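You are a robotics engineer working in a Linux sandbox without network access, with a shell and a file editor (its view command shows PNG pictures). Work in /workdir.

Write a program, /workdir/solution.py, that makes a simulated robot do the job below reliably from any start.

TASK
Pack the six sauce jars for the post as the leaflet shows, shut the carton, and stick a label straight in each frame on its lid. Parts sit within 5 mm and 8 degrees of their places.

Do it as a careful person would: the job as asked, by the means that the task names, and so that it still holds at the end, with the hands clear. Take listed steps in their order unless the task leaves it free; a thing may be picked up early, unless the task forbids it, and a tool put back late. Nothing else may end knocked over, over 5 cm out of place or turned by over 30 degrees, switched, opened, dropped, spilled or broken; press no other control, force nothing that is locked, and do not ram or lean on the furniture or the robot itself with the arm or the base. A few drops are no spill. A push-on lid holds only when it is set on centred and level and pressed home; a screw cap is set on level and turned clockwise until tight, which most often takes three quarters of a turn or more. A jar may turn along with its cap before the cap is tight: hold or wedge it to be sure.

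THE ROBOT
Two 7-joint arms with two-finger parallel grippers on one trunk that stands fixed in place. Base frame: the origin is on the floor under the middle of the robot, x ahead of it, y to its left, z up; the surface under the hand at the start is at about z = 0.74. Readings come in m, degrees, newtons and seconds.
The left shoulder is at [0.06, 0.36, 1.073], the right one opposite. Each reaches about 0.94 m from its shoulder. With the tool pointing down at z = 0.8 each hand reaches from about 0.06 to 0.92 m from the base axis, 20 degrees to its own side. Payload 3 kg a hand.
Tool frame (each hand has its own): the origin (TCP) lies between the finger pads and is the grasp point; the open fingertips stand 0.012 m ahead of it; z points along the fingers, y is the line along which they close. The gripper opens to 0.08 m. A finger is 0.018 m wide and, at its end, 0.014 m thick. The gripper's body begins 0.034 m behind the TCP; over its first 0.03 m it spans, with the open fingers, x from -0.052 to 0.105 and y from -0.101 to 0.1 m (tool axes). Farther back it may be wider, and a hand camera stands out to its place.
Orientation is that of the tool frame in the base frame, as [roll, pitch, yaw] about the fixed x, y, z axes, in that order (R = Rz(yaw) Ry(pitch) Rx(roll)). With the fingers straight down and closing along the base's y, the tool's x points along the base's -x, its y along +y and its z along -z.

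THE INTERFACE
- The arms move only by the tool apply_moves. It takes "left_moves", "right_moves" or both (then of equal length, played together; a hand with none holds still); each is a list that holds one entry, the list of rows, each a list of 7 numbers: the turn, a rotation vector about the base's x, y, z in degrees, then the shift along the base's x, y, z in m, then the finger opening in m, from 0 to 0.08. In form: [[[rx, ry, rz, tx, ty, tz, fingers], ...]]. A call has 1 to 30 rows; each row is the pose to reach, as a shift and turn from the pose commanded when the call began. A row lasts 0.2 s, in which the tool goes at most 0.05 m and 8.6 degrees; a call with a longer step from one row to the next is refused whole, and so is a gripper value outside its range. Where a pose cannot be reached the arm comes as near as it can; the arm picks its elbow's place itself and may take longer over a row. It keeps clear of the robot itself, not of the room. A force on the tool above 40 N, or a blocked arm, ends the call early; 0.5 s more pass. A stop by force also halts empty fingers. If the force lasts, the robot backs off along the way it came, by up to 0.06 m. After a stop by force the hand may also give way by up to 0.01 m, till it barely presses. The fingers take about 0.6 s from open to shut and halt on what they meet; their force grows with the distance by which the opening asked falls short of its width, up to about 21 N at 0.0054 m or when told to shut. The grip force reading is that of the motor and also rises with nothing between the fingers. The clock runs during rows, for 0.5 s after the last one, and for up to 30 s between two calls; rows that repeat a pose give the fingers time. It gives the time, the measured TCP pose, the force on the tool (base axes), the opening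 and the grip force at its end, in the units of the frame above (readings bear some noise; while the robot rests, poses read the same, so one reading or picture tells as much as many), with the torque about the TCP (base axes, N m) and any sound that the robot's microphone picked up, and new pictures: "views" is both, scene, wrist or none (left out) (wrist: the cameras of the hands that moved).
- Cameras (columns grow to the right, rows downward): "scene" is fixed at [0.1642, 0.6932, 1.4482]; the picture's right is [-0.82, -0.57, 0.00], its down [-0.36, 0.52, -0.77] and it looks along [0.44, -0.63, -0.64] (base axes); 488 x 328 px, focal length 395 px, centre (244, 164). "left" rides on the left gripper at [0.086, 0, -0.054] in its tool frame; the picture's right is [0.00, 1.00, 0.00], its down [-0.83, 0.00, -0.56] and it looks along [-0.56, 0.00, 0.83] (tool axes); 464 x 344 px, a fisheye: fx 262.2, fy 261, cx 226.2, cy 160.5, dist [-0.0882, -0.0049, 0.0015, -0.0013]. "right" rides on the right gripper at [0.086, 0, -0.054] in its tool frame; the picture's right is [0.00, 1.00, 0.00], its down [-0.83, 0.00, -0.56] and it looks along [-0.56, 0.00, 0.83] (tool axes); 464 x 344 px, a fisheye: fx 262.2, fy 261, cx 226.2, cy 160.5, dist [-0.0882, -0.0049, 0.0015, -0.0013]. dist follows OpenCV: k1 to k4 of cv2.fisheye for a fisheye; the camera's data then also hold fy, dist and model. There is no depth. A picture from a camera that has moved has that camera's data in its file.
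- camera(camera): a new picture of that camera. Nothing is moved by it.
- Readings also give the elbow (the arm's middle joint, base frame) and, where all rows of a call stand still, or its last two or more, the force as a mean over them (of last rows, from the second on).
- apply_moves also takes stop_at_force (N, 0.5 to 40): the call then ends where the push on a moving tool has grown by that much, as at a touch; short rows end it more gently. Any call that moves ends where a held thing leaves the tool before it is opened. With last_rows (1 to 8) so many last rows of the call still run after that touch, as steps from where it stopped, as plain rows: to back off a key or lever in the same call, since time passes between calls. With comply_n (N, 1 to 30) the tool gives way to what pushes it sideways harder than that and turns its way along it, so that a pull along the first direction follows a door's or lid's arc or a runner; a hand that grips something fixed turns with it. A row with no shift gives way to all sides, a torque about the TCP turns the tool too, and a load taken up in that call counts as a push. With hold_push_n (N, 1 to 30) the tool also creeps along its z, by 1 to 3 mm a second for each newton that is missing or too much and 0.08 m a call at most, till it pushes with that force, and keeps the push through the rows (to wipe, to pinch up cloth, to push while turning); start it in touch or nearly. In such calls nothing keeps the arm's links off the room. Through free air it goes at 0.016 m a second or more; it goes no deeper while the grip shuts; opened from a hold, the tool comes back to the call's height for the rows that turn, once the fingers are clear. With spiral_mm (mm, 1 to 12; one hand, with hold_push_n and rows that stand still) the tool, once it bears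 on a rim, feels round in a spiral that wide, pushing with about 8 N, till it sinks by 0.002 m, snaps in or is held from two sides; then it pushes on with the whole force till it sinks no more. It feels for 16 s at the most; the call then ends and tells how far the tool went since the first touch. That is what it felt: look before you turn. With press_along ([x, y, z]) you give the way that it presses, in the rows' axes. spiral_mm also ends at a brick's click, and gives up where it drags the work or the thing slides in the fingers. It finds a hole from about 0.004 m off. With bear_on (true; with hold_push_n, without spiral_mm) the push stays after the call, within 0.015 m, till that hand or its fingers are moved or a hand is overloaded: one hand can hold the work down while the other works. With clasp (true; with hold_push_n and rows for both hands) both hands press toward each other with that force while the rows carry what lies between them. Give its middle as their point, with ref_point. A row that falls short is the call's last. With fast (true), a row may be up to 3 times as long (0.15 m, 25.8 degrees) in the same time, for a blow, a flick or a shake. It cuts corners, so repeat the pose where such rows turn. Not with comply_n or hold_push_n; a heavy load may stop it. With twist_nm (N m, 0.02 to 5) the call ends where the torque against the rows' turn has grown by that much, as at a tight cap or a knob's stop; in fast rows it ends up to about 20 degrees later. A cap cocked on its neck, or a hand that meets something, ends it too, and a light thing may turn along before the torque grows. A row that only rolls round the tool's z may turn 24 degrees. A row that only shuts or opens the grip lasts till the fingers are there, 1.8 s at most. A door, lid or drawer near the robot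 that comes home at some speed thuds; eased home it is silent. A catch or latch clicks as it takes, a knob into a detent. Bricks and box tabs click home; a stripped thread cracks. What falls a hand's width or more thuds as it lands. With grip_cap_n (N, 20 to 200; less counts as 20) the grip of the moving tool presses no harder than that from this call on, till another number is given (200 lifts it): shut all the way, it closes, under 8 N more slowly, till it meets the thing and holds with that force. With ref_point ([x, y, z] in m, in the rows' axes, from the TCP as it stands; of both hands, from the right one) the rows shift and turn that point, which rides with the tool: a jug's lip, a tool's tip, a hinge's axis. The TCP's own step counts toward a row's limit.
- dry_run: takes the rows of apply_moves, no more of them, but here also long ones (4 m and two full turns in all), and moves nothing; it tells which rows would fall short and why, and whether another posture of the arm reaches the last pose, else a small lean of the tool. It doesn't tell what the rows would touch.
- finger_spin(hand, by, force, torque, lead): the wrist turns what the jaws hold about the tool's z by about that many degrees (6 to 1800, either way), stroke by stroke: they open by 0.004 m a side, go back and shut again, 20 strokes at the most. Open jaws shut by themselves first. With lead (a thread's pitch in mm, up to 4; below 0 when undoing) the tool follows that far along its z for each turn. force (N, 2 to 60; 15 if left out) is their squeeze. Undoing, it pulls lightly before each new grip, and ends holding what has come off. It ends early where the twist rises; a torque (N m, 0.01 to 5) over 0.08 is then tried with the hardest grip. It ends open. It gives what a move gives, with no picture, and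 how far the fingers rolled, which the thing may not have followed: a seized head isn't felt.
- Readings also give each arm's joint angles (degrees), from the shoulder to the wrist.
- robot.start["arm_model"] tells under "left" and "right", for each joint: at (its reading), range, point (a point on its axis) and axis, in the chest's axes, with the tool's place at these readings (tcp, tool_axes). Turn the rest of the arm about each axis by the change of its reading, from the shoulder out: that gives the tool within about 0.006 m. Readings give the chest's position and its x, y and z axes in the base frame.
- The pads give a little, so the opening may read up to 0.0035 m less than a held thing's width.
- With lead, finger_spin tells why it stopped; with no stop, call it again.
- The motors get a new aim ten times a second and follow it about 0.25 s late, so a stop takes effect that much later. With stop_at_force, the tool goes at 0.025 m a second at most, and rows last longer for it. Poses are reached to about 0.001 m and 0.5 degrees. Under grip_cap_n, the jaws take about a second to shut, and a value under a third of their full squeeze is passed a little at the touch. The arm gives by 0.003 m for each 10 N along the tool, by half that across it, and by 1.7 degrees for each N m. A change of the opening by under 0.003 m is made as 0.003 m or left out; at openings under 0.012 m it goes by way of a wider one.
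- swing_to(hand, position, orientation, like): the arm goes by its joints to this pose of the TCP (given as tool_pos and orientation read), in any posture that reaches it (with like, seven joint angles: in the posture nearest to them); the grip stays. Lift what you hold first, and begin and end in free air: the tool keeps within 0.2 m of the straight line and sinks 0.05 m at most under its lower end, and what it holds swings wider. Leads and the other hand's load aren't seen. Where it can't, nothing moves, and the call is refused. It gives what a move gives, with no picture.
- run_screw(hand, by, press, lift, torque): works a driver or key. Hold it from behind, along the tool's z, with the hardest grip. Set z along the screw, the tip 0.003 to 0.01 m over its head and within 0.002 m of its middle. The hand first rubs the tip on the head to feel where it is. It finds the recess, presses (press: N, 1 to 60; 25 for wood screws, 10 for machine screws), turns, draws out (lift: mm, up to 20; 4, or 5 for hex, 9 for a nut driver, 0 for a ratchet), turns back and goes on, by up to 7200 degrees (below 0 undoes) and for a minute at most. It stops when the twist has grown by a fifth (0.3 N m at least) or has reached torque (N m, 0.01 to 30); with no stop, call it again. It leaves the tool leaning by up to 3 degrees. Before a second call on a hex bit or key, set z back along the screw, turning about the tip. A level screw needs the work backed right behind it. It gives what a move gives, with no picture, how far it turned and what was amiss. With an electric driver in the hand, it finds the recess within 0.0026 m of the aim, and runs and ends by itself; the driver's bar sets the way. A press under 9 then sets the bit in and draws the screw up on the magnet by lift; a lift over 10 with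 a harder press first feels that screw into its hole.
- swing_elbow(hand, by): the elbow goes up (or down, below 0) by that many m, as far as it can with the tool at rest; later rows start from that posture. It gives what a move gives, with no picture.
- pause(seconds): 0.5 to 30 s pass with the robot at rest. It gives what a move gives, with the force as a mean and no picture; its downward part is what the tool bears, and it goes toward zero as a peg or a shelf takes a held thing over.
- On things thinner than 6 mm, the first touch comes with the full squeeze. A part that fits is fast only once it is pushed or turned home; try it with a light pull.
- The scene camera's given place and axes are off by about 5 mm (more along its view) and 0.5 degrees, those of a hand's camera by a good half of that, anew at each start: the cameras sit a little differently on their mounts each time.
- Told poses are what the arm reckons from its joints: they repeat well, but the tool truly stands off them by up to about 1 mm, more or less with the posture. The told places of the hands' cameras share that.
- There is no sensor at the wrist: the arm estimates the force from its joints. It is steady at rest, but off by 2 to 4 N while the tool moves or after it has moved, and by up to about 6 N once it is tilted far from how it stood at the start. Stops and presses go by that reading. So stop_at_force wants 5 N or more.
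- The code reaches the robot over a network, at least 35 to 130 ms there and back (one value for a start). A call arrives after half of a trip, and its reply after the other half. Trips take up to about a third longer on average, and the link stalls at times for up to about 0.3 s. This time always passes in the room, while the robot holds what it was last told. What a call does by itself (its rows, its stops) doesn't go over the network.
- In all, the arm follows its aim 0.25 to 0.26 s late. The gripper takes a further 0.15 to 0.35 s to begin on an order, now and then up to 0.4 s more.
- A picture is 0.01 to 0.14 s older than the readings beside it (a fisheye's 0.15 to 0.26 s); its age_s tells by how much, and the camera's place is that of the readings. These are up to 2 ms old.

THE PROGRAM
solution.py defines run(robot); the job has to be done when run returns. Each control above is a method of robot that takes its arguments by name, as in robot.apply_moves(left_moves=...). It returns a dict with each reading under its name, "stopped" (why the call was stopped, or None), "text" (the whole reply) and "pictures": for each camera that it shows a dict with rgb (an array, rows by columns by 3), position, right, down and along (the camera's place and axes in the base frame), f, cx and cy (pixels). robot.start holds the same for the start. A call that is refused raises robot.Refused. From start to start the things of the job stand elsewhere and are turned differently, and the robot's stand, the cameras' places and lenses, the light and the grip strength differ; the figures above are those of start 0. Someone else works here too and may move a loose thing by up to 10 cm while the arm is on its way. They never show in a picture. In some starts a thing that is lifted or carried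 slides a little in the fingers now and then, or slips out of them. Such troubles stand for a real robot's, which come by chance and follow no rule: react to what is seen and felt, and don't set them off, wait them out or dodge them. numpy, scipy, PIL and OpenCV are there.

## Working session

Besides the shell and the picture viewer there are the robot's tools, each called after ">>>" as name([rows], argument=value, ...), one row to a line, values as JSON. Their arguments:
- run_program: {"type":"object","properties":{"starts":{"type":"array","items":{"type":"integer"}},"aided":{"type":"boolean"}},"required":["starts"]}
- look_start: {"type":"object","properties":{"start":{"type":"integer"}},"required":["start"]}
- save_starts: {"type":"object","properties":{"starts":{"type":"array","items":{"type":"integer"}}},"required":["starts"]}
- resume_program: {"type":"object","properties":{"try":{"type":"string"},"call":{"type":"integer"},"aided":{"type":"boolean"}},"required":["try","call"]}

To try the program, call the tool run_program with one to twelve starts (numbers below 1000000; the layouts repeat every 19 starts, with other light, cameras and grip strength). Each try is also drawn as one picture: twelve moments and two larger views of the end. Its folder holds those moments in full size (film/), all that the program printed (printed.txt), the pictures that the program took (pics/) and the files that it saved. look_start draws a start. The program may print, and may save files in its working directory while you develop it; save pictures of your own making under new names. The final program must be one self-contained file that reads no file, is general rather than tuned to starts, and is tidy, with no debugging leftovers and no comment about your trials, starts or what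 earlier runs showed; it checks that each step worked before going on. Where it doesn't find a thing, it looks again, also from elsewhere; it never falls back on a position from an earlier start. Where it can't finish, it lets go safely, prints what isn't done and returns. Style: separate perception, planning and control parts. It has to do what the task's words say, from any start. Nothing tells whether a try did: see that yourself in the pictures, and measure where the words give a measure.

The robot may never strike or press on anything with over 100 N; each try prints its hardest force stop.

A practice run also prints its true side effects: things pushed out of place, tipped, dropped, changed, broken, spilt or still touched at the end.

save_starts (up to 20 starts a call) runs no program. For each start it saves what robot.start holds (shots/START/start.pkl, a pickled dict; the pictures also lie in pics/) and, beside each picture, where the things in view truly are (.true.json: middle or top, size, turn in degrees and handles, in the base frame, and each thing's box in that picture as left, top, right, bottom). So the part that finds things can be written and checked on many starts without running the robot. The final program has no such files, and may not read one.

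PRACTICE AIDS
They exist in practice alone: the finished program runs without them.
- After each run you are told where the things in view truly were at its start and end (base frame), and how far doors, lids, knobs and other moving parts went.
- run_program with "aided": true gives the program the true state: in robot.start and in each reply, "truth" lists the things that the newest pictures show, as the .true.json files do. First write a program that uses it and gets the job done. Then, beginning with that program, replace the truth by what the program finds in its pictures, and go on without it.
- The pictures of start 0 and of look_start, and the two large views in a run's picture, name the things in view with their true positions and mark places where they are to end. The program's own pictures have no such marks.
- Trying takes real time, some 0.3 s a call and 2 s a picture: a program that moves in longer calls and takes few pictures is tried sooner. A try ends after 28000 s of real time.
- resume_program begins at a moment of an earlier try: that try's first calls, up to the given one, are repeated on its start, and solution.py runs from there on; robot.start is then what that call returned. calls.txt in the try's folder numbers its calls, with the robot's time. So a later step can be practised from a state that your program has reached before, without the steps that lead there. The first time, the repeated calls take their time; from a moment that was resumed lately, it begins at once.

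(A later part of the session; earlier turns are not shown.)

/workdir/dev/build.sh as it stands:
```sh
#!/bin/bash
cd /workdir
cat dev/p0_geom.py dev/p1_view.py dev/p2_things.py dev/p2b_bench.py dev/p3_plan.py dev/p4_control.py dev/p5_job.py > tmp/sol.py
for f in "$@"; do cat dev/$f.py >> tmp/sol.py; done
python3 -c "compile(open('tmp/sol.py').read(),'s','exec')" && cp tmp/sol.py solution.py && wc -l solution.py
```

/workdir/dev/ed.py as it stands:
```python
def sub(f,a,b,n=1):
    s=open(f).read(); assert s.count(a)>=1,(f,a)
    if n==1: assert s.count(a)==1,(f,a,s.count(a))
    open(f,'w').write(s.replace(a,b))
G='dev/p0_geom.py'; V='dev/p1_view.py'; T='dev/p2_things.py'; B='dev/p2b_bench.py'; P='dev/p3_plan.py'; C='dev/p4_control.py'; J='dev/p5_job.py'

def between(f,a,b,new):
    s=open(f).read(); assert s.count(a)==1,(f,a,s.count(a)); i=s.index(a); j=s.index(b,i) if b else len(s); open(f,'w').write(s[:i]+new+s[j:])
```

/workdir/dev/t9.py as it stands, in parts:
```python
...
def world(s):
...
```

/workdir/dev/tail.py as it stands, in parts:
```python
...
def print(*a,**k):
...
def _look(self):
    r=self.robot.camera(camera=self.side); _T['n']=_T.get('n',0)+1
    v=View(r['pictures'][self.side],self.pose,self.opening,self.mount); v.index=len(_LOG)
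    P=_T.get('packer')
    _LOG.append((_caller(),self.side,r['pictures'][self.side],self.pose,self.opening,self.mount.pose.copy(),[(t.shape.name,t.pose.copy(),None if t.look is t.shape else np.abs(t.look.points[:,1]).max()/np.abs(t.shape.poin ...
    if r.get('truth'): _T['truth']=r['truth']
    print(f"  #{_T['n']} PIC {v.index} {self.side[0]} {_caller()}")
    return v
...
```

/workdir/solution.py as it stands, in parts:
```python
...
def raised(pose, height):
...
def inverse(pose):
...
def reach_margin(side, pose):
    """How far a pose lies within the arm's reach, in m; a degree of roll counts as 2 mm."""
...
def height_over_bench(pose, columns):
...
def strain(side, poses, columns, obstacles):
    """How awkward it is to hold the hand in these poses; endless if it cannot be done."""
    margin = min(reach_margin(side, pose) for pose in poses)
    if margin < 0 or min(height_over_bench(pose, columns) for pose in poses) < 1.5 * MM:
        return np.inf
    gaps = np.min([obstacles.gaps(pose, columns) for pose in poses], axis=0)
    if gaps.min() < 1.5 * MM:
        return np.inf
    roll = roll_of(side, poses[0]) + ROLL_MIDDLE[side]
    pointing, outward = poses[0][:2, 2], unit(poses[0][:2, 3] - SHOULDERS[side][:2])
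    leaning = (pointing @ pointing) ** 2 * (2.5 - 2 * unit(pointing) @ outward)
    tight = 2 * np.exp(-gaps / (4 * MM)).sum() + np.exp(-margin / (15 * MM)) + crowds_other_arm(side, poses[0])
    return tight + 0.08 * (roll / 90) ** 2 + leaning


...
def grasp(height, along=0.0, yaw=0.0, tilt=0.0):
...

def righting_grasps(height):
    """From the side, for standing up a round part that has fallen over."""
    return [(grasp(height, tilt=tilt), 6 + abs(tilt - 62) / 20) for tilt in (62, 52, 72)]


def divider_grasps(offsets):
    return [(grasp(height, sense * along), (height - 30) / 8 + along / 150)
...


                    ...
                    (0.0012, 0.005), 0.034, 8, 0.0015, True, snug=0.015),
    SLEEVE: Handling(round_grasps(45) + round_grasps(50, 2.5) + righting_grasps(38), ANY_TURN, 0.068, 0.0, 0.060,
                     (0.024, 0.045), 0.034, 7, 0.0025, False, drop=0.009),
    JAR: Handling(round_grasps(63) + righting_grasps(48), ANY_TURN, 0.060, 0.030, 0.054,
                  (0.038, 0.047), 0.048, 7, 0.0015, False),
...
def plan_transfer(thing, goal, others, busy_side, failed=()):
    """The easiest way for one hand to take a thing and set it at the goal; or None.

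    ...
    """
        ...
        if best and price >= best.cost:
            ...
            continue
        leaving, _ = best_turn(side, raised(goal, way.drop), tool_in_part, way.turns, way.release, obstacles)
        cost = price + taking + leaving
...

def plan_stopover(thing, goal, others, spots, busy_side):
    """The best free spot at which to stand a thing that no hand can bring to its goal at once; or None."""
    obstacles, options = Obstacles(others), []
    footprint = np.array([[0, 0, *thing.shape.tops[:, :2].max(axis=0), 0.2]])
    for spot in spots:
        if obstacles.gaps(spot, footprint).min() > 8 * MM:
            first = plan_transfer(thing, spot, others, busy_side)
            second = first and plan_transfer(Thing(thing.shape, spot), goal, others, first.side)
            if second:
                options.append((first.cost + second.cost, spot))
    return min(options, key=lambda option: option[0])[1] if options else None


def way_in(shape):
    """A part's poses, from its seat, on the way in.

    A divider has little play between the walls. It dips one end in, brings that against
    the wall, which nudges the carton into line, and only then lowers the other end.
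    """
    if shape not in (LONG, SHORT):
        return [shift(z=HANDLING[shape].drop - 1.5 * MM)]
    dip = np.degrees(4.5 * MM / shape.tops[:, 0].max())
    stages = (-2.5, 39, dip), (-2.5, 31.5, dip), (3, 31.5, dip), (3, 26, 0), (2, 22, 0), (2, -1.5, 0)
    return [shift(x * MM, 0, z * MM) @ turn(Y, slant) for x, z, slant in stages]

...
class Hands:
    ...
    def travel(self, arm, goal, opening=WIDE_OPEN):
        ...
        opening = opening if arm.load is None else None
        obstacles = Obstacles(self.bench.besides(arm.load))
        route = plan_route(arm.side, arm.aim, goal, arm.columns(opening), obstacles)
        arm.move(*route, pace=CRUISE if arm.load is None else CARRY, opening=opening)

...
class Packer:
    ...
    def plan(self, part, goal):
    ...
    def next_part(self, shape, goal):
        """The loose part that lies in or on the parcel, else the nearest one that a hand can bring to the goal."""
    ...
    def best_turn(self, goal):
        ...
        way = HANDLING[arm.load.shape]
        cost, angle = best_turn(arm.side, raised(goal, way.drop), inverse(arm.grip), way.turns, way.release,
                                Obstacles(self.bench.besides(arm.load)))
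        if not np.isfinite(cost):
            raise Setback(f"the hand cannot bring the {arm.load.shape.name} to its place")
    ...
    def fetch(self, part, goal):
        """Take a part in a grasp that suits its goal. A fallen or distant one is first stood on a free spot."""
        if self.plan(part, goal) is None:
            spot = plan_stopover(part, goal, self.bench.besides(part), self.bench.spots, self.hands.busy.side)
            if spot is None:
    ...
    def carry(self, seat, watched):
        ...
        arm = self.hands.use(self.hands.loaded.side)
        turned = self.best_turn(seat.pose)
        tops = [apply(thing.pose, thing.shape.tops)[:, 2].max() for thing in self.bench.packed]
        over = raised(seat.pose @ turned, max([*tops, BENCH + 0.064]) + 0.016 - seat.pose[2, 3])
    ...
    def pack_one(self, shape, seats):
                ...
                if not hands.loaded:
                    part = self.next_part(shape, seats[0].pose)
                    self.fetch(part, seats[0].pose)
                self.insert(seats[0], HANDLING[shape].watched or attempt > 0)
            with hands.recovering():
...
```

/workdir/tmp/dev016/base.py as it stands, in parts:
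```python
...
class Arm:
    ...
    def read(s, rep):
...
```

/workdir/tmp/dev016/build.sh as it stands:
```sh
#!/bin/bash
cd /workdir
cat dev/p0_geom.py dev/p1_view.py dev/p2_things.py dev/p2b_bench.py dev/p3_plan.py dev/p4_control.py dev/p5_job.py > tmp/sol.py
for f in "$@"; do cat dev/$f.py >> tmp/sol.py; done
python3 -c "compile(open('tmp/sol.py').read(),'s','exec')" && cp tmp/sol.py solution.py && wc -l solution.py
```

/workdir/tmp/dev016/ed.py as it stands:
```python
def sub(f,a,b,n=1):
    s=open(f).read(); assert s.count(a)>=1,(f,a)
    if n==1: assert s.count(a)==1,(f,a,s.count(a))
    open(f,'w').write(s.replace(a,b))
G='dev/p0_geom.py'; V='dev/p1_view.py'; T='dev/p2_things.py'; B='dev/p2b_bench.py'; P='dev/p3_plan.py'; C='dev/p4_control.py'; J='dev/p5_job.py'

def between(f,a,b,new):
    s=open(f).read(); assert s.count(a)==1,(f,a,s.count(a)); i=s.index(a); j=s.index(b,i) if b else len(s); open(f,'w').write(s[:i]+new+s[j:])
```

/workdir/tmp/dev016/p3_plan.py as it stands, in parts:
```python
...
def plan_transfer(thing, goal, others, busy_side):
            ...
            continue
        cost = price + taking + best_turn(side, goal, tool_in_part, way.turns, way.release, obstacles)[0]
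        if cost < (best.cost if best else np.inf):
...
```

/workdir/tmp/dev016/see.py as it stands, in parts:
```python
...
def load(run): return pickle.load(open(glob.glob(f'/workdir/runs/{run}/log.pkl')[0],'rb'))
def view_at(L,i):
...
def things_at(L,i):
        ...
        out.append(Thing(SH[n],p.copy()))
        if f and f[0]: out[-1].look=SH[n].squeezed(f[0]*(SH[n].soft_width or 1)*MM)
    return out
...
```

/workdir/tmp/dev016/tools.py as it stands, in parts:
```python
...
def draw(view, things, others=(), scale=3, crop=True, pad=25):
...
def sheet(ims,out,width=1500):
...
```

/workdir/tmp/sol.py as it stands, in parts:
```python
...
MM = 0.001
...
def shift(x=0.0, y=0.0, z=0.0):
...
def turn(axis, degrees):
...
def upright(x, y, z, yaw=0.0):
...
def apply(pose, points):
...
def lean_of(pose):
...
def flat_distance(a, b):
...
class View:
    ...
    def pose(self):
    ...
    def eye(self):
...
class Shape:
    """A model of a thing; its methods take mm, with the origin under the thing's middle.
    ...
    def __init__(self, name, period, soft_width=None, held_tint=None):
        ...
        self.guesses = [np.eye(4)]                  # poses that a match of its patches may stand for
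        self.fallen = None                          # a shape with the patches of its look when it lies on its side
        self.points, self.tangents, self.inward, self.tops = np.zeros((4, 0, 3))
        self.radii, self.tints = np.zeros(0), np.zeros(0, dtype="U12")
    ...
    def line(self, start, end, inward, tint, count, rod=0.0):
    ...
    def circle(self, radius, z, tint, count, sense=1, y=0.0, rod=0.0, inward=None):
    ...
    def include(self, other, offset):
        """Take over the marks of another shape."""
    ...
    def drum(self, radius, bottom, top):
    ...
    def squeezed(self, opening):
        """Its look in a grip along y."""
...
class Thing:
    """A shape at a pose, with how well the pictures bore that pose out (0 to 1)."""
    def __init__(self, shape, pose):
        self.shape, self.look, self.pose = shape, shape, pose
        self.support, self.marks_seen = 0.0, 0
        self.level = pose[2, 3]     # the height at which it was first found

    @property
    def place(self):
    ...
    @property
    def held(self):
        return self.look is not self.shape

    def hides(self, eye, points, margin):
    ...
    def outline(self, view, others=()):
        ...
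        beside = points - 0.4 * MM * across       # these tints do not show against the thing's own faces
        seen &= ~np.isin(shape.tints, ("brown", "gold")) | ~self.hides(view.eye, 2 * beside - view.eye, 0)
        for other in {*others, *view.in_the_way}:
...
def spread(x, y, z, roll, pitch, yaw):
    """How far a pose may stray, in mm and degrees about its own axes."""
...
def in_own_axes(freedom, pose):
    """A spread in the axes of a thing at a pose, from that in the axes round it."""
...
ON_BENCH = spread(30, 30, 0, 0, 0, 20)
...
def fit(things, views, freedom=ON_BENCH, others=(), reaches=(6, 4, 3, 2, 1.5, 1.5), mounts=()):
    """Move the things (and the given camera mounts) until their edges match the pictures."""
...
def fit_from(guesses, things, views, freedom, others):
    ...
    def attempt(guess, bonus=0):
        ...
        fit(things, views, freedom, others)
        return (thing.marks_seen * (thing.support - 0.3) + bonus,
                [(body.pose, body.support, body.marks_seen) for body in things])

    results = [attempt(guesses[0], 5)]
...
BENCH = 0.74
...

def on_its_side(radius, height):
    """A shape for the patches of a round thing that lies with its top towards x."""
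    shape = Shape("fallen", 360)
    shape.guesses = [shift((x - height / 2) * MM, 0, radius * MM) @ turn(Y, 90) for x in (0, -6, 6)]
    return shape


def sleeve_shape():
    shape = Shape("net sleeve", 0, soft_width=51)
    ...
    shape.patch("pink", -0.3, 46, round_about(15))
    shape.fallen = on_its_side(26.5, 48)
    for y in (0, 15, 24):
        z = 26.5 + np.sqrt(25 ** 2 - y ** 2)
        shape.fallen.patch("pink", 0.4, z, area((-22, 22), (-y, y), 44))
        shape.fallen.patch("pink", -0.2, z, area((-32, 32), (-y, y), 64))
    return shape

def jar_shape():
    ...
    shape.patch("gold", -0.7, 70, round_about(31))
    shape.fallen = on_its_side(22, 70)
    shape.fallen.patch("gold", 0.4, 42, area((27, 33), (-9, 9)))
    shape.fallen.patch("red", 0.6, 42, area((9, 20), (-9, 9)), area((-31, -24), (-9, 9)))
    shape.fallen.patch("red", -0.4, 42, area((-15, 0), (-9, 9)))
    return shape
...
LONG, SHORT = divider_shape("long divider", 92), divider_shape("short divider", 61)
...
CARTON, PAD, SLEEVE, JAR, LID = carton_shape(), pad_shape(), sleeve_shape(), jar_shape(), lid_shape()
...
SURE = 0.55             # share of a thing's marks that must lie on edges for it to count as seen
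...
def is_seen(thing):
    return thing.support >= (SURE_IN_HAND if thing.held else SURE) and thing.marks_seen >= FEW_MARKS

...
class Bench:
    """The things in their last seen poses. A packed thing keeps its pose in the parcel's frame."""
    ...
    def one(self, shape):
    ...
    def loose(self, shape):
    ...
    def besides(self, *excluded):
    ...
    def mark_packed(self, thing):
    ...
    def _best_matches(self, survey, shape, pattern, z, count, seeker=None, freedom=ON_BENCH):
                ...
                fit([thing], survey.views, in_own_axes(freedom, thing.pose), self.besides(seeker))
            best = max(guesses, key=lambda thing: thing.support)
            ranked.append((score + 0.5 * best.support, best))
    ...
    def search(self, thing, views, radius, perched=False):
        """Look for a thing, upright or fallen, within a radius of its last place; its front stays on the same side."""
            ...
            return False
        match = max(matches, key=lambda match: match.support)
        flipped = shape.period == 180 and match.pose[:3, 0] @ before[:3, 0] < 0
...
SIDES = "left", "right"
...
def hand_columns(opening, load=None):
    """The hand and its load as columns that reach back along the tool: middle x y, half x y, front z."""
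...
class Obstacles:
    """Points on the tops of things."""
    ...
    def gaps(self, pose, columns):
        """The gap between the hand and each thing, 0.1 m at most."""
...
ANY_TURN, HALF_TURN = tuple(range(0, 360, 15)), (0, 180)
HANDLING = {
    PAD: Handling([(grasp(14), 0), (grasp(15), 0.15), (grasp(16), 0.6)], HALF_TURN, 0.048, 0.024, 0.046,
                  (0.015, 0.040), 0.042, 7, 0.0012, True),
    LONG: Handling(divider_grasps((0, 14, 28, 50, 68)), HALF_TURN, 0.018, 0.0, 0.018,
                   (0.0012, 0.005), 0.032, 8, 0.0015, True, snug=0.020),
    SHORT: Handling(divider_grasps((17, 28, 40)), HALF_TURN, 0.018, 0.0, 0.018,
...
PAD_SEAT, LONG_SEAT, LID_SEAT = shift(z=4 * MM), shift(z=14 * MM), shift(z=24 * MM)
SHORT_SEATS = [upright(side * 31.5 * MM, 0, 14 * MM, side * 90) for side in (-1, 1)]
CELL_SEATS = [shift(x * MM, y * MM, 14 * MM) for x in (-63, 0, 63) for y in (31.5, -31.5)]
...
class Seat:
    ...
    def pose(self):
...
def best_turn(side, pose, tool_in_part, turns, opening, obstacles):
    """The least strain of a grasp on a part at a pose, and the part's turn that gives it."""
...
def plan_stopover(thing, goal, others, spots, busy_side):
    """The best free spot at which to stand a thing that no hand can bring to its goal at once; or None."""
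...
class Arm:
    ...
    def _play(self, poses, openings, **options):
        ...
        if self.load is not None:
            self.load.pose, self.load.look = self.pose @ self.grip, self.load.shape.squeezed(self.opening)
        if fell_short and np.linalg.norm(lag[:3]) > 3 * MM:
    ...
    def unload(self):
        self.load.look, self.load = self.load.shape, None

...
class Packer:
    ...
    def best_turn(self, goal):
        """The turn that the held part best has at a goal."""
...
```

```bash
cd /workdir && cat > dev/t19.py <<'EOF'
exec(open('dev/see.py').read().split("if __name__")[0])
import warnings; warnings.simplefilter('ignore')
L=load('040_start111')
def variant(k):
    s=sleeve_shape()
    if k>=1:
        for side in (-1,1): s.line((0,0,0),(0,0,48),X,"pink|mauve",10,rod=side*26.3)
    return s
ims=[]
for k in (0,1):
  S=variant(k)
  for idx in ([56],[57],[58],[59],[57,58,59],[60,61,62,63,64,65]):
    vs=[view_at(L,i) for i in idx]; B=Bench(); B.things=things_at(L,idx[0]); B.parcel=B.one(CARTON)
    th=min(B.loose(SLEEVE),key=lambda t:np.linalg.norm(t.place-(0.5877,0.1595,0.754))); th.level=0.74
    out=[]
    for yaw in (17,62,107,152,197,287):
        t=Thing(S,upright(0.495,-0.004,0.74,yaw)@S.fallen.guesses[0])
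        fit([t],vs,in_own_axes(ON_BENCH,t.pose),B.besides(th))
        ax=t.pose[:3,2]; c=apply(t.pose,[0,0,0.024])
        out.append('%d->%.0f (%.0f,%.0f) %.2f/%d'%(yaw,np.degrees(np.arctan2(ax[1],ax[0])),c[0]*1e3,c[1]*1e3,t.support,t.marks_seen))
        if yaw==17 and k==1 and len(idx)>1:
            for v in vs:
                im=draw(v,[t],B.besides(th),scale=5)
                if im.shape[0]<800: ims.append(im)
    print(k,idx,' | '.join(out))
sheet(ims,'tmp/a.png',1900)
EOF
python3 dev/t19.py
```

```text
0 [56] 17->18 (495,-3) 0.86/28 | 62->53 (497,-9) 0.19/26 | 107->108 (503,-0) 0.33/39 | 152->152 (494,-4) 0.17/24 | 197->-162 (495,-3) 0.70/20 | 287->-69 (495,-1) 0.88/8
0 [57] 17->17 (496,-4) 0.53/30 | 62->56 (502,-12) 0.26/46 | 107->114 (494,-4) 0.48/31 | 152->156 (495,-9) 0.36/14 | 197->-164 (497,-5) 0.89/9 | 287->-71 (496,-0) 0.44/16
0 [58] 17->23 (493,7) 0.49/55 | 62->59 (492,-5) 0.20/69 | 107->109 (497,-7) 0.25/69 | 152->151 (495,-13) 0.22/69 | 197->-165 (492,7) 0.33/55 | 287->-72 (497,-6) 0.38/48
0 [59] 17->18 (494,-3) 0.79/68 | 62->70 (494,-5) 0.20/56 | 107->108 (499,-5) 0.39/31 | 152->153 (496,-7) 0.31/45 | 197->-162 (495,-3) 0.60/45 | 287->-71 (497,-4) 0.39/56
0 [57, 58, 59] 17->18 (495,-3) 0.62/139 | 62->61 (492,-4) 0.17/175 | 107->110 (496,-5) 0.31/137 | 152->156 (495,-8) 0.28/130 | 197->-164 (495,-3) 0.48/106 | 287->-71 (496,-4) 0.36/121
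0 [60, 61, 62, 63, 64, 65] 17->19 (495,-2) 0.54/181 | 62->53 (496,-5) 0.22/218 | 107->106 (495,-6) 0.27/221 | 152->149 (496,-5) 0.16/224 | 197->-161 (495,-2) 0.58/212 | 287->-72 (495,-3) 0.25/220
1 [56] 17->18 (495,-3) 0.89/38 | 62->51 (494,-7) 0.18/38 | 107->110 (497,-2) 0.47/43 | 152->150 (493,-6) 0.28/29 | 197->-162 (495,-3) 0.80/30 | 287->-70 (496,-1) 0.80/15
1 [57] 17->18 (495,-3) 0.70/40 | 62->57 (493,-6) 0.31/54 | 107->110 (497,-2) 0.51/45 | 152->153 (497,-3) 0.28/32 | 197->-162 (497,-3) 0.95/19 | 287->-71 (496,-0) 0.56/27
1 [58] 17->21 (496,-2) 0.54/72 | 62->57 (495,-6) 0.25/89 | 107->109 (497,-7) 0.39/89 | 152->154 (497,-5) 0.22/89 | 197->-164 (495,-3) 0.51/72 | 287->-72 (497,-6) 0.53/68
1 [59] 17->19 (495,-3) 0.81/88 | 62->67 (495,-5) 0.29/79 | 107->109 (500,-5) 0.34/50 | 152->150 (495,-5) 0.31/65 | 197->-162 (495,-3) 0.70/66 | 287->-72 (499,-3) 0.34/76
1 [57, 58, 59] 17->18 (495,-3) 0.70/189 | 62->60 (494,-6) 0.23/224 | 107->109 (497,-4) 0.35/184 | 152->153 (496,-5) 0.22/184 | 197->-163 (495,-3) 0.63/150 | 287->-72 (497,-4) 0.39/171
1 [60, 61, 62, 63, 64, 65] 17->18 (495,-4) 0.65/261 | 62->53 (495,-5) 0.23/298 | 107->107 (495,-6) 0.33/301 | 152->153 (496,-5) 0.18/303 | 197->-161 (495,-3) 0.65/292 | 287->-72 (494,-4) 0.31/300
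```

View /workdir/tmp/a.png

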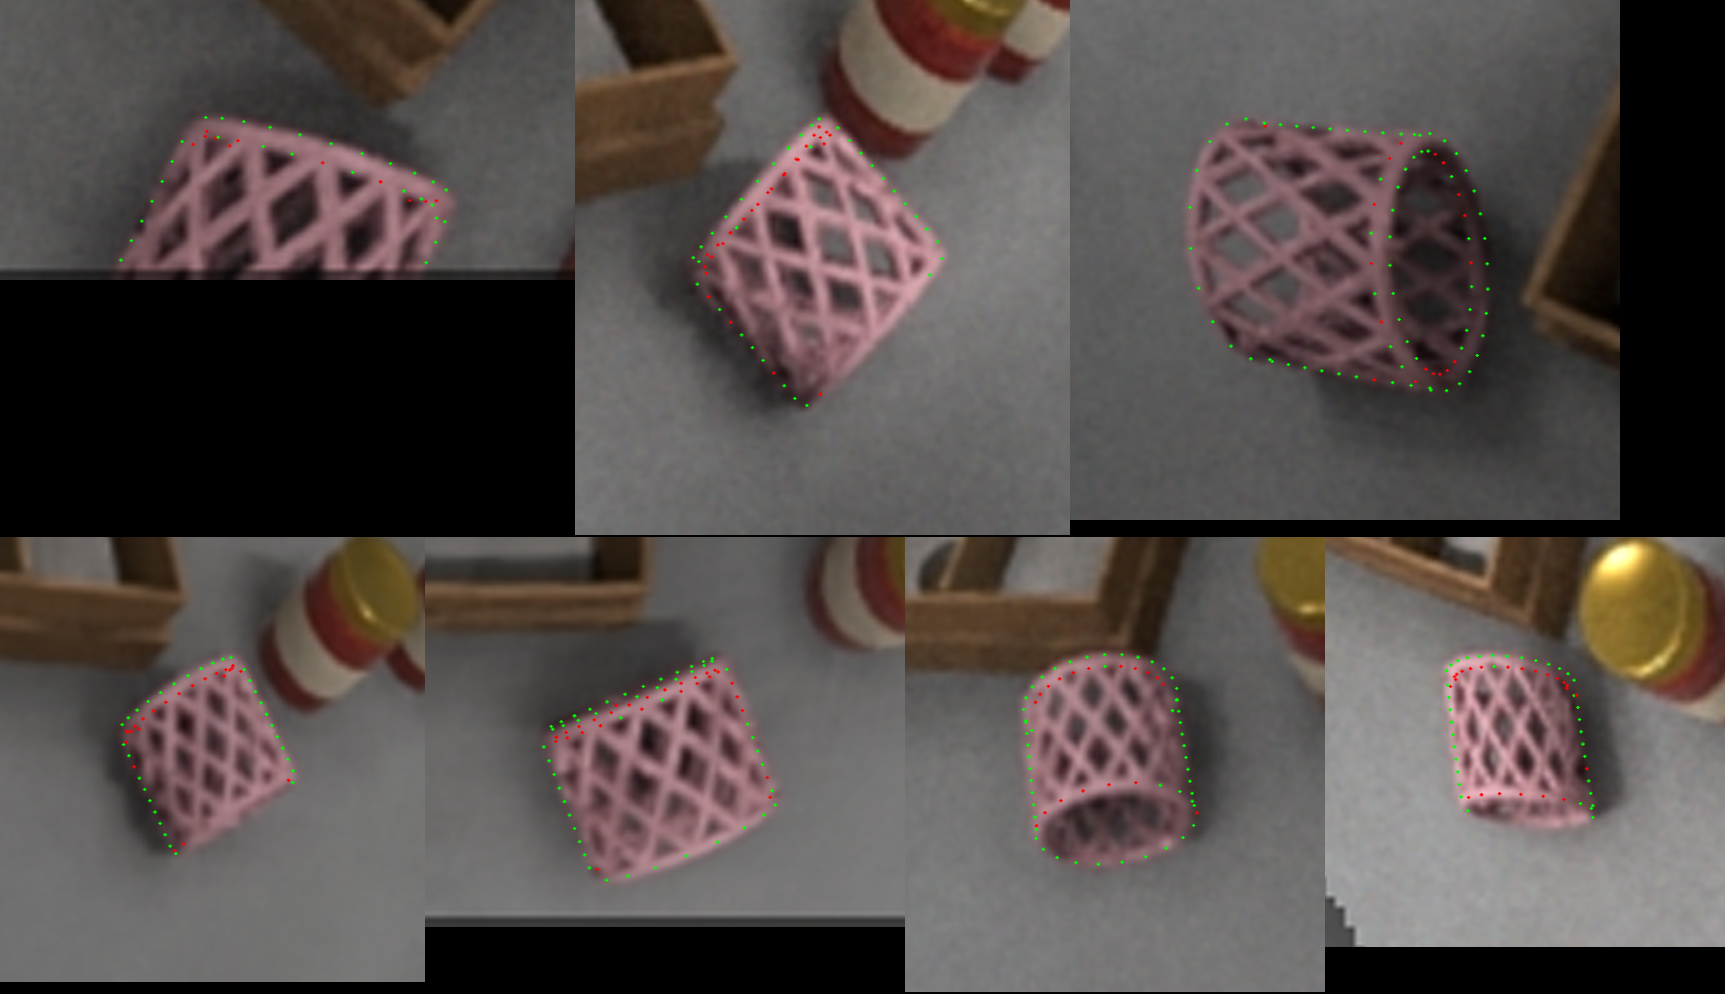

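```bash
cd /workdir && cat > dev/t20.py <<'EOF'
exec(open('dev/see.py').read().split("if __name__")[0])
import warnings; warnings.simplefilter('ignore')
def variant(k):
    s=sleeve_shape()
    if k>=1:
        for side in (-1,1): s.line((0,0,0),(0,0,48),X,"pink|mauve",10,rod=side*26.3)
    return s
VS=[variant(0),variant(1)]
res={}
for run in sys.argv[1:]:
    L=load(run)
    for i,e in enumerate(L[:-1]):
        kind=e[0].split('<'); 
        if not any(k in e[0] for k in ('pick','sits','locate_parcel')) or 'watch' in e[0]: continue
        ths=things_at(L,i+1 if 'sits' in e[0] else i); v=view_at(L,i)
        sl=[t for t in ths if t.shape is SLEEVE and np.linalg.norm(t.place[:2]-e[3][:2,3])<0.015]
        if not sl: continue
        t=sl[0]
        if any(j.shape is JAR and flat_distance(j.pose,t.pose)<0.02 for j in ths): continue
        key=('held' if t.held else 'seated' if t.place[2]>0.745 else 'loose')
        row=[]
        for S in VS:
            u=Thing(S,t.pose.copy())
            if t.held: u.look=S.squeezed(e[4])
            v.stance.pose=np.eye(4)
            fit([u],[v],ON_BENCH if key=='loose' else spread(2,2,1.5,1.5,1.5,1.5),[o for o in ths if o is not t])
            row+=[u.support,u.marks_seen,*(u.place-t.place)*1e3]
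        res.setdefault(key,[]).append(row)
for k,r in res.items():
    r=np.array(r); print(k,len(r)); print('  old',np.percentile(r[:,0],[0,10,50,90]),r[:,1].mean(),'new',np.percentile(r[:,5],[0,10,50,90]),r[:,6].mean(),'shift',np.percentile(np.linalg.norm(r[:,2:5]-r[:,7:10],axis=1),[50,90,100]))
EOF
python3 dev/t20.py 040_start100 040_start102 040_start104 040_start107 040_start109 040_start113 040_start115 040_start116
```

```text
loose 100
  old [0.    0.687 0.806 0.881] 67.02 new [0.    0.677 0.782 0.851] 87.02 shift [0.194 0.307 4.082]
held 97
  old [0.156 0.445 0.622 0.711] 44.74226804123711 new [0.208 0.418 0.552 0.679] 53.577319587628864 shift [0.3   0.878 2.747]
seated 48
  old [0.69  0.801 0.855 0.918] 60.333333333333336 new [0.737 0.796 0.833 0.887] 79.35416666666667 shift [0.882 1.482 1.845]
```

```bash
cd /workdir && cp -r dev tmp/dev_v1b && cat > tmp/e.py <<'EOF'
exec(open('dev/ed.py').read())
sub(V,'''        self.fallen = None                          # a shape with the patches of its look when it lies on its side
''','''        self.fallen = None                          # its look when it lies on its side
''')
sub(V,'''        self.shape, self.look, self.pose = shape, shape, pose
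        self.support, self.marks_seen = 0.0, 0
        self.level = pose[2, 3]     # the height at which it was first found
''','''        self.shape, self.pose = shape, pose
        self.support, self.marks_seen = 0.0, 0
        self.level = pose[2, 3]     # the height at which it was first found
        self.held_look = None       # while it is between the fingers
''')
sub(V,'''    def held(self):
        return self.look is not self.shape
''','''    def lies(self):
        return self.shape.fallen is not None and lean_of(self.pose) > 60

    @property
    def look(self):
        return self.held_look or (self.shape.fallen if self.lies else self.shape)

    @property
    def merit(self):
        """For choosing between rival fits."""
        return self.marks_seen * (self.support - 0.3)
''')
sub(V,'''("brown", "gold"))''','''("brown", "gold", "pink"))''')
sub(V,'''        return (thing.marks_seen * (thing.support - 0.3) + bonus,
                [(body.pose, body.support, body.marks_seen) for body in things])
''','''        return thing.merit + bonus, [(body.pose, body.support, body.marks_seen) for body in things]
''')
between(T,'def on_its_side','def sleeve_shape','''def on_its_side(radius, height):
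    """The look of a round thing that has fallen over. In its patches, its top points towards x."""
    shape = Shape("fallen", 360)
    shape.guesses = [turn(Z, yaw) @ shift(-height / 2 * MM, 0, radius * MM) @ turn(Y, 90) for yaw in range(0, 360, 45)]
    return shape


''')
sub(T,'''    shape.fallen = on_its_side(26.5, 48)
''','''    shape.fallen = on_its_side(26.5, 48)
    shape.fallen.drum(26.3, 0.3, 47.7)
    for side in (-1, 1):
        shape.fallen.circle(26.3, 24 + side * 23.7, "pink", 32, inward=-side * Z)
        shape.fallen.line((0, 0, 0), (0, 0, 48), X, "pink", 14, rod=side * 26.3)
''')
sub(T,'''    shape.fallen = on_its_side(22, 70)
''','''    shape.fallen = on_its_side(22, 70)
    shape.fallen.drums = shape.drums
    shape.fallen.include(shape, 0)
''')
sub(B,'if thing.held else SURE','if thing.held_look else SURE')
sub(B,'best = max(guesses, key=lambda thing: thing.support)','best = max(guesses, key=lambda thing: thing.merit)')
sub(B,'match = max(matches, key=lambda match: match.support)','match = max(matches, key=lambda match: match.merit)')
sub(C,'self.load.pose, self.load.look = ','self.load.pose, self.load.held_look = ')
sub(C,'self.load.look, self.load = self.load.shape, None','self.load.held_look, self.load = None, None')
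sub('dev/see.py','out[-1].look=','out[-1].held_look=')
sub('dev/tail.py','None if t.look is t.shape else','None if not t.held_look else')
EOF
python3 tmp/e.py && grep -n "\.look\b\|\.held\b" dev/p*.py | grep -v "look()" ; cat > dev/t19.py <<'EOF'
exec(open('dev/see.py').read().split("if __name__")[0])
import warnings,time; warnings.simplefilter('ignore')
L=load('040_start111')
for idx in ([56],[57],[58],[59],[57,58,59],[60,61,62,63,64,65]):
    vs=[view_at(L,i) for i in idx]; B=Bench(); B.things=things_at(L,idx[0]); B.parcel=B.one(CARTON)
    th=min(B.loose(SLEEVE),key=lambda t:np.linalg.norm(t.place-(0.5877,0.1595,0.754))); th.level=0.74
    out=[]
    for yaw in (17,62,107,152,197,287):
        t=Thing(SLEEVE,upright(0.495,-0.004,0.74,yaw)@SLEEVE.fallen.guesses[0])
        fit([t],vs,in_own_axes(ON_BENCH,t.pose),B.besides(th))
        ax=t.pose[:3,2]; c=apply(t.pose,[0,0,0.024])
        out.append('%d->%.0f (%.0f,%.0f) %.2f/%d'%(yaw,np.degrees(np.arctan2(ax[1],ax[0])),c[0]*1e3,c[1]*1e3,t.support,t.marks_seen))
    print(idx,' | '.join(out))
    t0=time.time(); r=B.search(th,vs,0.22 if len(idx)<6 else 1.0); ax=th.pose[:3,2]
    print('    search',r,apply(th.pose,[0,0,0.024]),np.degrees(np.arctan2(ax[1],ax[0])).round(),th.support,th.marks_seen,round(time.time()-t0,1))
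EOF
python3 dev/t19.py
```

```text
dev/p1_view.py:270:        return self.look.blocks(apply(to_local, eye), apply(to_local, points), margin)
dev/p1_view.py:274:        shape, axes = self.look, self.pose[:3, :3]
[56] 17->18 (495,-2) 1.00/27 | 62->55 (496,-3) 0.28/25 | 107->110 (497,-2) 0.73/22 | 152->152 (493,-6) 0.36/22 | 197->-162 (495,-2) 1.00/27 | 287->-70 (497,-2) 0.73/22
    search True [ 0.495 -0.002  0.766] -162.0 1.0 27 0.7
[57] 17->18 (496,-3) 1.00/27 | 62->60 (494,-6) 0.36/25 | 107->110 (496,-2) 0.72/29 | 152->153 (496,-5) 0.21/28 | 197->-162 (496,-3) 1.00/27 | 287->-70 (496,-2) 0.72/29
    search True [ 0.496 -0.003  0.767] -162.0 1.0 27 0.7
[58] 17->18 (496,-3) 0.96/52 | 62->57 (496,-4) 0.25/60 | 107->109 (497,-7) 0.67/58 | 152->164 (495,-5) 0.34/58 | 197->-162 (496,-3) 0.96/52 | 287->-71 (497,-7) 0.67/58
    search True [ 0.496 -0.003  0.767] 18.0 0.9423076923076923 52 0.7
[59] 17->18 (495,-3) 1.00/60 | 62->58 (495,-5) 0.30/56 | 107->108 (498,-4) 0.48/56 | 152->153 (495,-4) 0.31/59 | 197->-162 (495,-3) 1.00/60 | 287->-72 (498,-4) 0.48/56
    search True [ 0.495 -0.003  0.767] -162.0 1.0 60 0.7
[57, 58, 59] 17->18 (495,-3) 0.96/139 | 62->59 (494,-5) 0.29/147 | 107->109 (497,-4) 0.49/142 | 152->154 (496,-4) 0.25/147 | 197->-162 (495,-3) 0.96/139 | 287->-70 (497,-4) 0.48/143
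    search True [ 0.495 -0.003  0.767] 18.0 0.9640287769784173 139 1.2
[60, 61, 62, 63, 64, 65] 17->18 (495,-4) 0.97/222 | 62->48 (495,-3) 0.29/230 | 107->108 (495,-5) 0.43/230 | 152->161 (496,-5) 0.25/225 | 197->-162 (495,-4) 0.97/222 | 287->-72 (495,-5) 0.41/230
    search True [ 0.495 -0.004  0.767] 18.0 0.9684684684684685 222 3.1
```

```bash
cd /workdir && cat dev/t9.py; cat > dev/t21.py <<'EOF'
exec(open('dev/see.py').read().split("if __name__")[0])
import warnings; warnings.simplefilter('ignore')
rng=np.random.default_rng(0); n=bad=0
for run in sys.argv[1:]:
    L=load(run)
    for i,e in enumerate(L[:-1]):
        if not e[0].startswith('locate<approach'): continue
        ths=things_at(L,i+1); v=view_at(L,i)
        c=[t for t in ths if t.shape in (SLEEVE,JAR) and t.place[2]<0.745 and np.linalg.norm(t.place[:2]-e[3][:2,3])<0.03]
        if not c: continue
        t=c[0]; true=t.pose.copy(); B=Bench(); B.things=ths; B.parcel=B.one(CARTON)
        a=rng.uniform(0,6.28); t.pose=shift(0.05*np.cos(a),0.05*np.sin(a))@t.pose
        r=B.search(t,[v],0.15); n+=1
        if not r or t.lies or flat_distance(t.pose,true)>0.003: bad+=1; print(run,i,t.shape.name,r,t.lies,round(flat_distance(t.pose,true),4),t.support,t.marks_seen)
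print(n,bad)
EOF
python3 dev/t21.py 040_start100 040_start102 040_start104 040_start107 040_start109 040_start113 040_start115 040_start116
```

```text
exec(open('dev/sv.py').read())
import time
SH={s.name:s for s in (CARTON,PAD,RACK,SLEEVE,JAR,LID,FEEDER,LEAFLET,LONG,SHORT,FRAGILE,ADDRESS)}
def world(s):
    B=Bench(); B.things=[Thing(SH[k],p) for k,p in pickle.load(open(f'tmp/stock{s}.pkl','rb'))]
    B.parcel=B.one(CARTON); B.spots=[t.pose for t in B.things if t.shape in (PAD,SLEEVE,JAR)]; return B
for s in map(int,sys.argv[1:]):
    t0=time.time(); B=world(s)
    C=B.parcel; busy='left'; line=f'{s:2d}'
    for sh,seats in ((PAD,[PAD_SEAT]),(LONG,[LONG_SEAT]),(SHORT,SHORT_SEATS),(SLEEVE,CELL_SEATS),(JAR,CELL_SEATS),(LID,[LID_SEAT])):
        line+=' |'+sh.name[:3]
        for seat in seats:
            th=min(B.loose(sh),key=lambda t:flat_distance(t.pose,C.pose)); goal=C.pose@seat; way=HANDLING[sh]
            p=plan_transfer(th,goal,B.besides(th),busy); busy=p.side if p else busy
            if p is None: line+=' NONE'+str(th.place[:2].round(2))
            else:
                O=Obstacles(B.besides(th)); pick=th.pose@turn(Z,p.turn)@p.grasp; g=raised(goal,way.drop)
                place=g@turn(Z,best_turn(p.side,g,p.grasp,way.turns,way.release,O)[1])@p.grasp
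                g1=O.gaps(pick,hand_columns(way.approach)).min()/MM; g2=O.gaps(place,hand_columns(way.release)).min()/MM
                line+=f' {p.side[0]}{min(g1,99):.0f}/{g2:.0f}'
                if lean_of(p.grasp@DOWN)>1: line+='t%.0f'%lean_of(p.grasp@DOWN)
                if sh in (LONG,SHORT,PAD): line+='(%.0f,%.0f)'%(p.grasp[0,3]/MM,p.grasp[2,3]/MM)
                if sh is SLEEVE and p.grasp[2,3]>0.049: line+='HI'
                try:
                    r=plan_route(p.side,raised(pick,0.02),raised(place,max(way.mouth+0.015,0.07)),hand_columns(way.squeeze,(sh,inverse(p.grasp))),O)
                    if len(r)>3: line+='V'
                    if r[0][2,3]-pick[2,3]>0.125: line+='H%.0f'%((r[0][2,3]-pick[2,3])/MM)
                except Setback: line+='NOROUTE'
            th.pose=goal; B.mark_packed(th)
    for sh,fr in LABEL_FRAMES:
        l=B.one(sh); r=plan_label(l,B.one(LID).pose@fr,B.besides(l,B.one(FEEDER),B.one(ADDRESS),B.one(FRAGILE))); line+=' '+str(r and (r.slope,r.skew))
    print(line,'%.0fs'%(time.time()-t0))
040_start102 77 sauce jar False False 0.05 0.0 0
98 1
```

```bash
cd /workdir && cat > dev/t22.py <<'EOF'
# coverage of righting
exec(open('dev/t9.py').read().split("for s in map")[0])
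import warnings; warnings.simplefilter('ignore')
def cases(s,rng):
    B=world(s); C=B.parcel
    for sh,seats in ((PAD,[PAD_SEAT]),(LONG,[LONG_SEAT]),(SHORT,SHORT_SEATS),(SLEEVE,CELL_SEATS),(JAR,CELL_SEATS)):
        for seat in seats:
            th=min(B.loose(sh),key=lambda t:flat_distance(t.pose,C.pose)); goal=C.pose@seat
            if sh in (SLEEVE,JAR) and rng.random()<0.34:
                # the others of its kind are packed first
                rest=[t for t in B.loose(sh) if t is not th]; 
                r,h=(0.0265,0.048) if sh is SLEEVE else (0.022,0.07)
                O=Obstacles(B.besides(th))
                for _ in range(100):
                    p=upright(*(th.place[:2]+rng.normal(0,0.04,2)),BENCH,rng.uniform(0,360))
                    if O.gaps(p@turn(X,180),np.array([[0,0,h/2,r,0.2]])).min()>0: break
                else: continue
                yield B,Thing(sh,p@sh.fallen.guesses[0]),th,C.pose@seats[-1],B.besides(th,*rest)
            th.pose=goal; B.mark_packed(th)
if __name__=='__main__' and sys.argv[0].endswith('t22.py'):
  tot={}
  for s in map(int,sys.argv[1:]):
    rng=np.random.default_rng(s); line=f'{s}'
    for B,f,th,goal,others in cases(s,rng):
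        t0=time.time(); spot=plan_stopover(f,goal,others,B.spots,'left')
        ok=spot is not None
        take=min(best_turn(sd,f.pose,g,ANY_TURN,HANDLING[f.shape].approach,Obstacles(others))[0] for sd in SIDES for g,_ in HANDLING[f.shape].grasps)
        line+=f' {f.shape.name[-3:]}:{"ok" if ok else "NO"}{"" if np.isfinite(take) else "(take)"} {time.time()-t0:.0f}s'
        tot.setdefault(f.shape.name,[]).append(ok)
    print(line,flush=True)
  print({k:(np.mean(v),len(v)) for k,v in tot.items()})
EOF
(timeout 550 python3 dev/t22.py 0 1 2 3 4 5 6 7 8 9 > tmp/o0.txt &) ; timeout 550 python3 dev/t22.py 10 11 12 13 14 15 16 17 18 > tmp/o1.txt; sleep 20; cat tmp/o0.txt tmp/o1.txt
```

```text
0 eve:NO(take) 2s jar:ok 24s jar:NO(take) 1s
1 eve:ok 7s jar:NO(take) 2s jar:ok 21s jar:ok 23s
2 eve:NO(take) 2s eve:ok 7s eve:ok 13s jar:ok 24s
3 eve:ok 7s eve:ok 7s jar:ok 29s jar:ok 29s jar:ok 29s
4 eve:ok 7s eve:NO(take) 2s jar:NO(take) 2s jar:ok 23s
5 eve:NO(take) 2s eve:NO(take) 2s eve:ok 16s jar:ok 31s jar:ok 35s
10 eve:ok 6s eve:ok 6s eve:ok 14s jar:ok 26s jar:ok 28s jar:ok 30s
11 eve:NO(take) 2s eve:ok 7s jar:NO(take) 2s jar:ok 23s jar:NO(take) 2s
12 eve:NO(take) 2s eve:ok 7s eve:NO(take) 2s jar:ok 24s
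13 eve:ok 8s eve:NO(take) 2s jar:NO(take) 2s
14 jar:ok 26s
15 eve:ok 8s jar:NO(take) 1s
16 eve:ok 9s eve:NO(take) 2s jar:NO(take) 2s jar:NO(take) 2s jar:ok 32s
17 eve:NO(take) 2s eve:ok 7s eve:ok 15s jar:NO(take) 2s
18 eve:ok 7s jar:ok 23s jar:ok 25s
{'net sleeve': (0.6470588235294118, 17), 'sauce jar': (0.5625, 16)}
```

```bash
cd /workdir && cat > tmp/e.py <<'EOF'
exec(open('dev/ed.py').read())
sub(P,'''    margin = min(reach_margin(side, pose) for pose in poses)
    if margin < 0 or min(height_over_bench(pose, columns) for pose in poses) < 1.5 * MM:
        return np.inf
''','''    if any(height_over_bench(pose, columns) < 1.5 * MM for pose in poses):
        return np.inf
    margin = min(reach_margin(side, pose) for pose in poses)
    if margin < 0:
        return np.inf
''')
between(P,'def righting_grasps','def divider_grasps','''def fallen_grasps(height, middle):
    """For a round part that has fallen over: aslant for standing it up, and square for moving it as it lies."""
    aslant = [(grasp(height, tilt=tilt), 6 + abs(tilt - 62) / 20) for tilt in (62, 52, 72)]
    return aslant + [(grasp(middle, tilt=tilt), 6 + abs(tilt - 90) / 20) for tilt in (90, 80, 100)]


''')
sub(P,'righting_grasps(38), ANY_TURN, 0.068, 0.0, 0.060,','fallen_grasps(38, 24), ANY_TURN, 0.068, 0.0, 0.060,')
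sub(P,'righting_grasps(48)','fallen_grasps(48, 35)')
sub(P,'best_turn(side, raised(goal, way.drop), tool_in_part','best_turn(side, goal, tool_in_part')
between(P,'def plan_stopover','def way_in','''def plan_stopover(thing, goal, others, spots, busy_side):
    """Where best to set down a thing that no hand can bring to its goal at once; or None.

    A fallen thing that cannot be stood up from where it lies is first laid where there is room for that.
    """
    def best_of(legs):
        options = []
        for stop, onward in legs:
            first = plan_transfer(thing, stop, others, busy_side)
            second = first and plan_transfer(Thing(thing.shape, stop), onward, others, first.side)
            if second:
                options.append((first.cost + second.cost, stop))
        return min(options, key=lambda option: option[0])[1] if options else None

    obstacles, footprint = Obstacles(others), np.array([[0, 0, *thing.shape.tops[:, :2].max(axis=0), 0.2]])
    rooms = sorted(((obstacles.gaps(spot, footprint).min(), spot) for spot in spots), key=lambda room: -room[0])
    stop = best_of((spot, goal) for room, spot in rooms if room > 8 * MM)
    if stop is None and thing.lies:
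        stop = best_of((spot @ lying, spot) for room, spot in rooms[:3] if room > 25 * MM
                       for lying in thing.shape.fallen.guesses)
    return stop


''')
sub(J,'''        cost, angle = best_turn(arm.side, raised(goal, way.drop), inverse(arm.grip), way.turns, way.release,
                                Obstacles(self.bench.besides(arm.load)))
''','''        obstacles = Obstacles(self.bench.besides(arm.load))
        cost, angle = best_turn(arm.side, goal, inverse(arm.grip), way.turns, way.release, obstacles)
''')
sub(J,'''        """Take a part in a grasp that suits its goal. A fallen or distant one is first stood on a free spot."""
        if self.plan(part, goal) is None:
''','''        """Take a part in a grasp that suits its goal. A fallen or distant one is first set on a free spot."""
        for _ in range(2):
            if self.plan(part, goal):
                break
''')
sub(J,'''        turned = self.best_turn(seat.pose)
''','''        turned = self.best_turn(raised(seat.pose, HANDLING[arm.load.shape].drop))
''')
sub(J,'''                    part = self.next_part(shape, seats[0].pose)
                    self.fetch(part, seats[0].pose)
''','''                    goal = raised(seats[0].pose, HANDLING[shape].drop)
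                    part = self.next_part(shape, goal)
                    self.fetch(part, goal)
''')
sub('dev/t9.py','p=plan_transfer(th,goal,','p=plan_transfer(th,raised(goal,way.drop),')
sub('dev/t22.py','C.pose@seats[-1],','raised(C.pose@seats[-1],HANDLING[sh].drop),')
sub('dev/t22.py','''        ok=spot is not None
''','''        two=spot is not None and lean_of(spot)>60
        if two: spot=plan_stopover(Thing(f.shape,spot),goal,others,B.spots,'left')
        ok=spot is not None and lean_of(spot)<1
''')
sub('dev/t22.py','{"ok" if ok else "NO"}','{"ok" if ok else "NO"}{"2" if two else ""}')
EOF
python3 tmp/e.py && dev/build.sh && awk 'length>120' solution.py; (timeout 560 python3 dev/t22.py 0 1 2 3 4 5 6 7 8 9 > tmp/o0.txt &) ; timeout 560 python3 dev/t22.py 10 11 12 13 14 15 16 17 18 > tmp/o1.txt; sleep 10; cat tmp/o0.txt tmp/o1.txt
```

```text
1987 solution.py
0 eve:NO(take) 2s jar:ok 36s jar:NO(take) 1s
1 eve:ok 10s jar:ok2 36s jar:ok 26s jar:ok 21s
2 eve:ok2 9s eve:ok 5s eve:ok 12s jar:ok 24s
3 eve:ok 7s eve:ok 6s jar:ok 30s jar:ok 30s jar:ok 33s
4 eve:ok 6s eve:ok2 10s jar:ok2 30s jar:ok 24s
5 eve:NO(take) 2s eve:NO(take) 1s eve:ok 15s jar:ok 30s jar:ok 36s
6 jar:NO(take) 2s jar:ok 23s jar:ok 24s
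7 eve:ok 10s jar:NO(take) 2s
8 eve:NO(take) 2s eve:ok 7s jar:NO(take) 2s jar:ok 23s jar:ok 30s
10 eve:ok 9s eve:ok 9s eve:ok 20s jar:ok 40s jar:ok 34s jar:ok 28s
11 eve:NO(take) 2s eve:ok 5s jar:NO(take) 2s jar:ok 21s jar:NO(take) 1s
12 eve:NO(take) 2s eve:ok 6s eve:ok2 8s jar:ok 23s
13 eve:ok 6s eve:NO(take) 2s jar:ok2 31s
14 jar:ok 28s
15 eve:ok 9s jar:NO(take) 1s
16 eve:ok 7s eve:ok2 18s jar:NO(take) 2s jar:ok2 38s jar:ok 32s
17 eve:ok2 8s eve:ok 6s eve:ok 13s jar:ok2 30s
18 eve:ok 6s jar:ok 23s jar:ok 25s
{'net sleeve': (0.8235294117647058, 17), 'sauce jar': (0.75, 16)}
```

```bash
cd /workdir && cat > dev/t23.py <<'EOF'
exec(open('dev/t22.py').read().split("if __name__")[0])
for s in range(19):
    rng=np.random.default_rng(s)
    for B,f,th,goal,others in cases(s,rng):
        O=Obstacles(others); op=HANDLING[f.shape].approach
        take=min(best_turn(sd,f.pose,g,ANY_TURN,op,O)[0] for sd in SIDES for g,_ in HANDLING[f.shape].grasps)
        if np.isfinite(take): continue
        g=HANDLING[f.shape].grasps[-3][0]; tool=max((f.pose@turn(Z,a)@g for a in ANY_TURN),key=lambda t:-t[2,2])
        gaps=O.gaps(tool,hand_columns(op))
        alt={}
        for nm,gs in (('flip',[g@turn(Z,180)]),('up6',[g@shift(z=-0.006)@turn(Z,h) for h in (0,180)]),('up9',[g@shift(z=-0.009)@turn(Z,h) for h in (0,180)])):
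            alt[nm]=round(min(best_turn(sd,f.pose,x,ANY_TURN,op,O)[0] for sd in SIDES for x in gs),1)
        print(s,f.shape.name,f.place[:2],[round(reach_margin(sd,tool),3) for sd in SIDES],[(others[i].shape.name,round(gaps[i]*1e3)) for i in range(len(others)) if gaps[i]<0.0015],alt)
EOF
python3 dev/t23.py
```

```text
0 net sleeve [ 0.518 -0.186] [-0.007, 0.196] [('sauce jar', -9), ('sauce jar', -1)] {'flip': inf, 'up6': inf, 'up9': inf}
0 sauce jar [ 0.607 -0.282] [-0.049, -0.043] [] {'flip': 0.0, 'up6': 0.0, 'up9': 0.0}
5 net sleeve [ 0.738 -0.245] [-0.092, 0.118] [('leaflet', -30)] {'flip': inf, 'up6': inf, 'up9': inf}
5 net sleeve [ 0.451 -0.14 ] [-0.012, 0.132] [('sauce jar', -10)] {'flip': inf, 'up6': inf, 'up9': inf}
6 sauce jar [ 0.666 -0.221] [-0.063, 0.015] [('leaflet', -8)] {'flip': 1.4, 'up6': 0.1, 'up9': 0.1}
7 sauce jar [ 0.553 -0.014] [0.169, 0.091] [('carton', -3), ('net sleeve', -6), ('net sleeve', -4)] {'flip': inf, 'up6': 0.9, 'up9': 0.5}
8 net sleeve [ 0.646 -0.074] [0.068, -0.052] [('sauce jar', -10)] {'flip': inf, 'up6': inf, 'up9': inf}
9 sauce jar [0.477 0.115] [0.004, 0.157] [('carton', 1), ('net sleeve', -3), ('net sleeve', -6)] {'flip': inf, 'up6': 0.9, 'up9': 0.6}
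11 net sleeve [ 0.581 -0.166] [0.038, 0.045] [('carton', -5), ('sauce jar', -10)] {'flip': inf, 'up6': inf, 'up9': inf}
11 sauce jar [ 0.774 -0.194] [-0.092, 0.093] [('net sleeve', -6)] {'flip': inf, 'up6': 0.5, 'up9': 0.5}
11 sauce jar [ 0.829 -0.421] [-0.311, -0.04] [('leaflet', -10)] {'flip': inf, 'up6': inf, 'up9': inf}
12 net sleeve [ 0.533 -0.203] [0.066, -0.063] [('sauce jar', -10)] {'flip': inf, 'up6': inf, 'up9': inf}
13 net sleeve [ 0.697 -0.295] [-0.099, 0.036] [('sauce jar', -4), ('sauce jar', -9)] {'flip': inf, 'up6': inf, 'up9': inf}
15 sauce jar [ 0.823 -0.252] [-0.167, -0.008] [('leaflet', -2)] {'flip': 0.5, 'up6': 0.1, 'up9': 0.1}
16 sauce jar [ 0.585 -0.07 ] [0.083, 0.091] [('net sleeve', -4), ('net sleeve', -6)] {'flip': inf, 'up6': 0.1, 'up9': 0.0}
```

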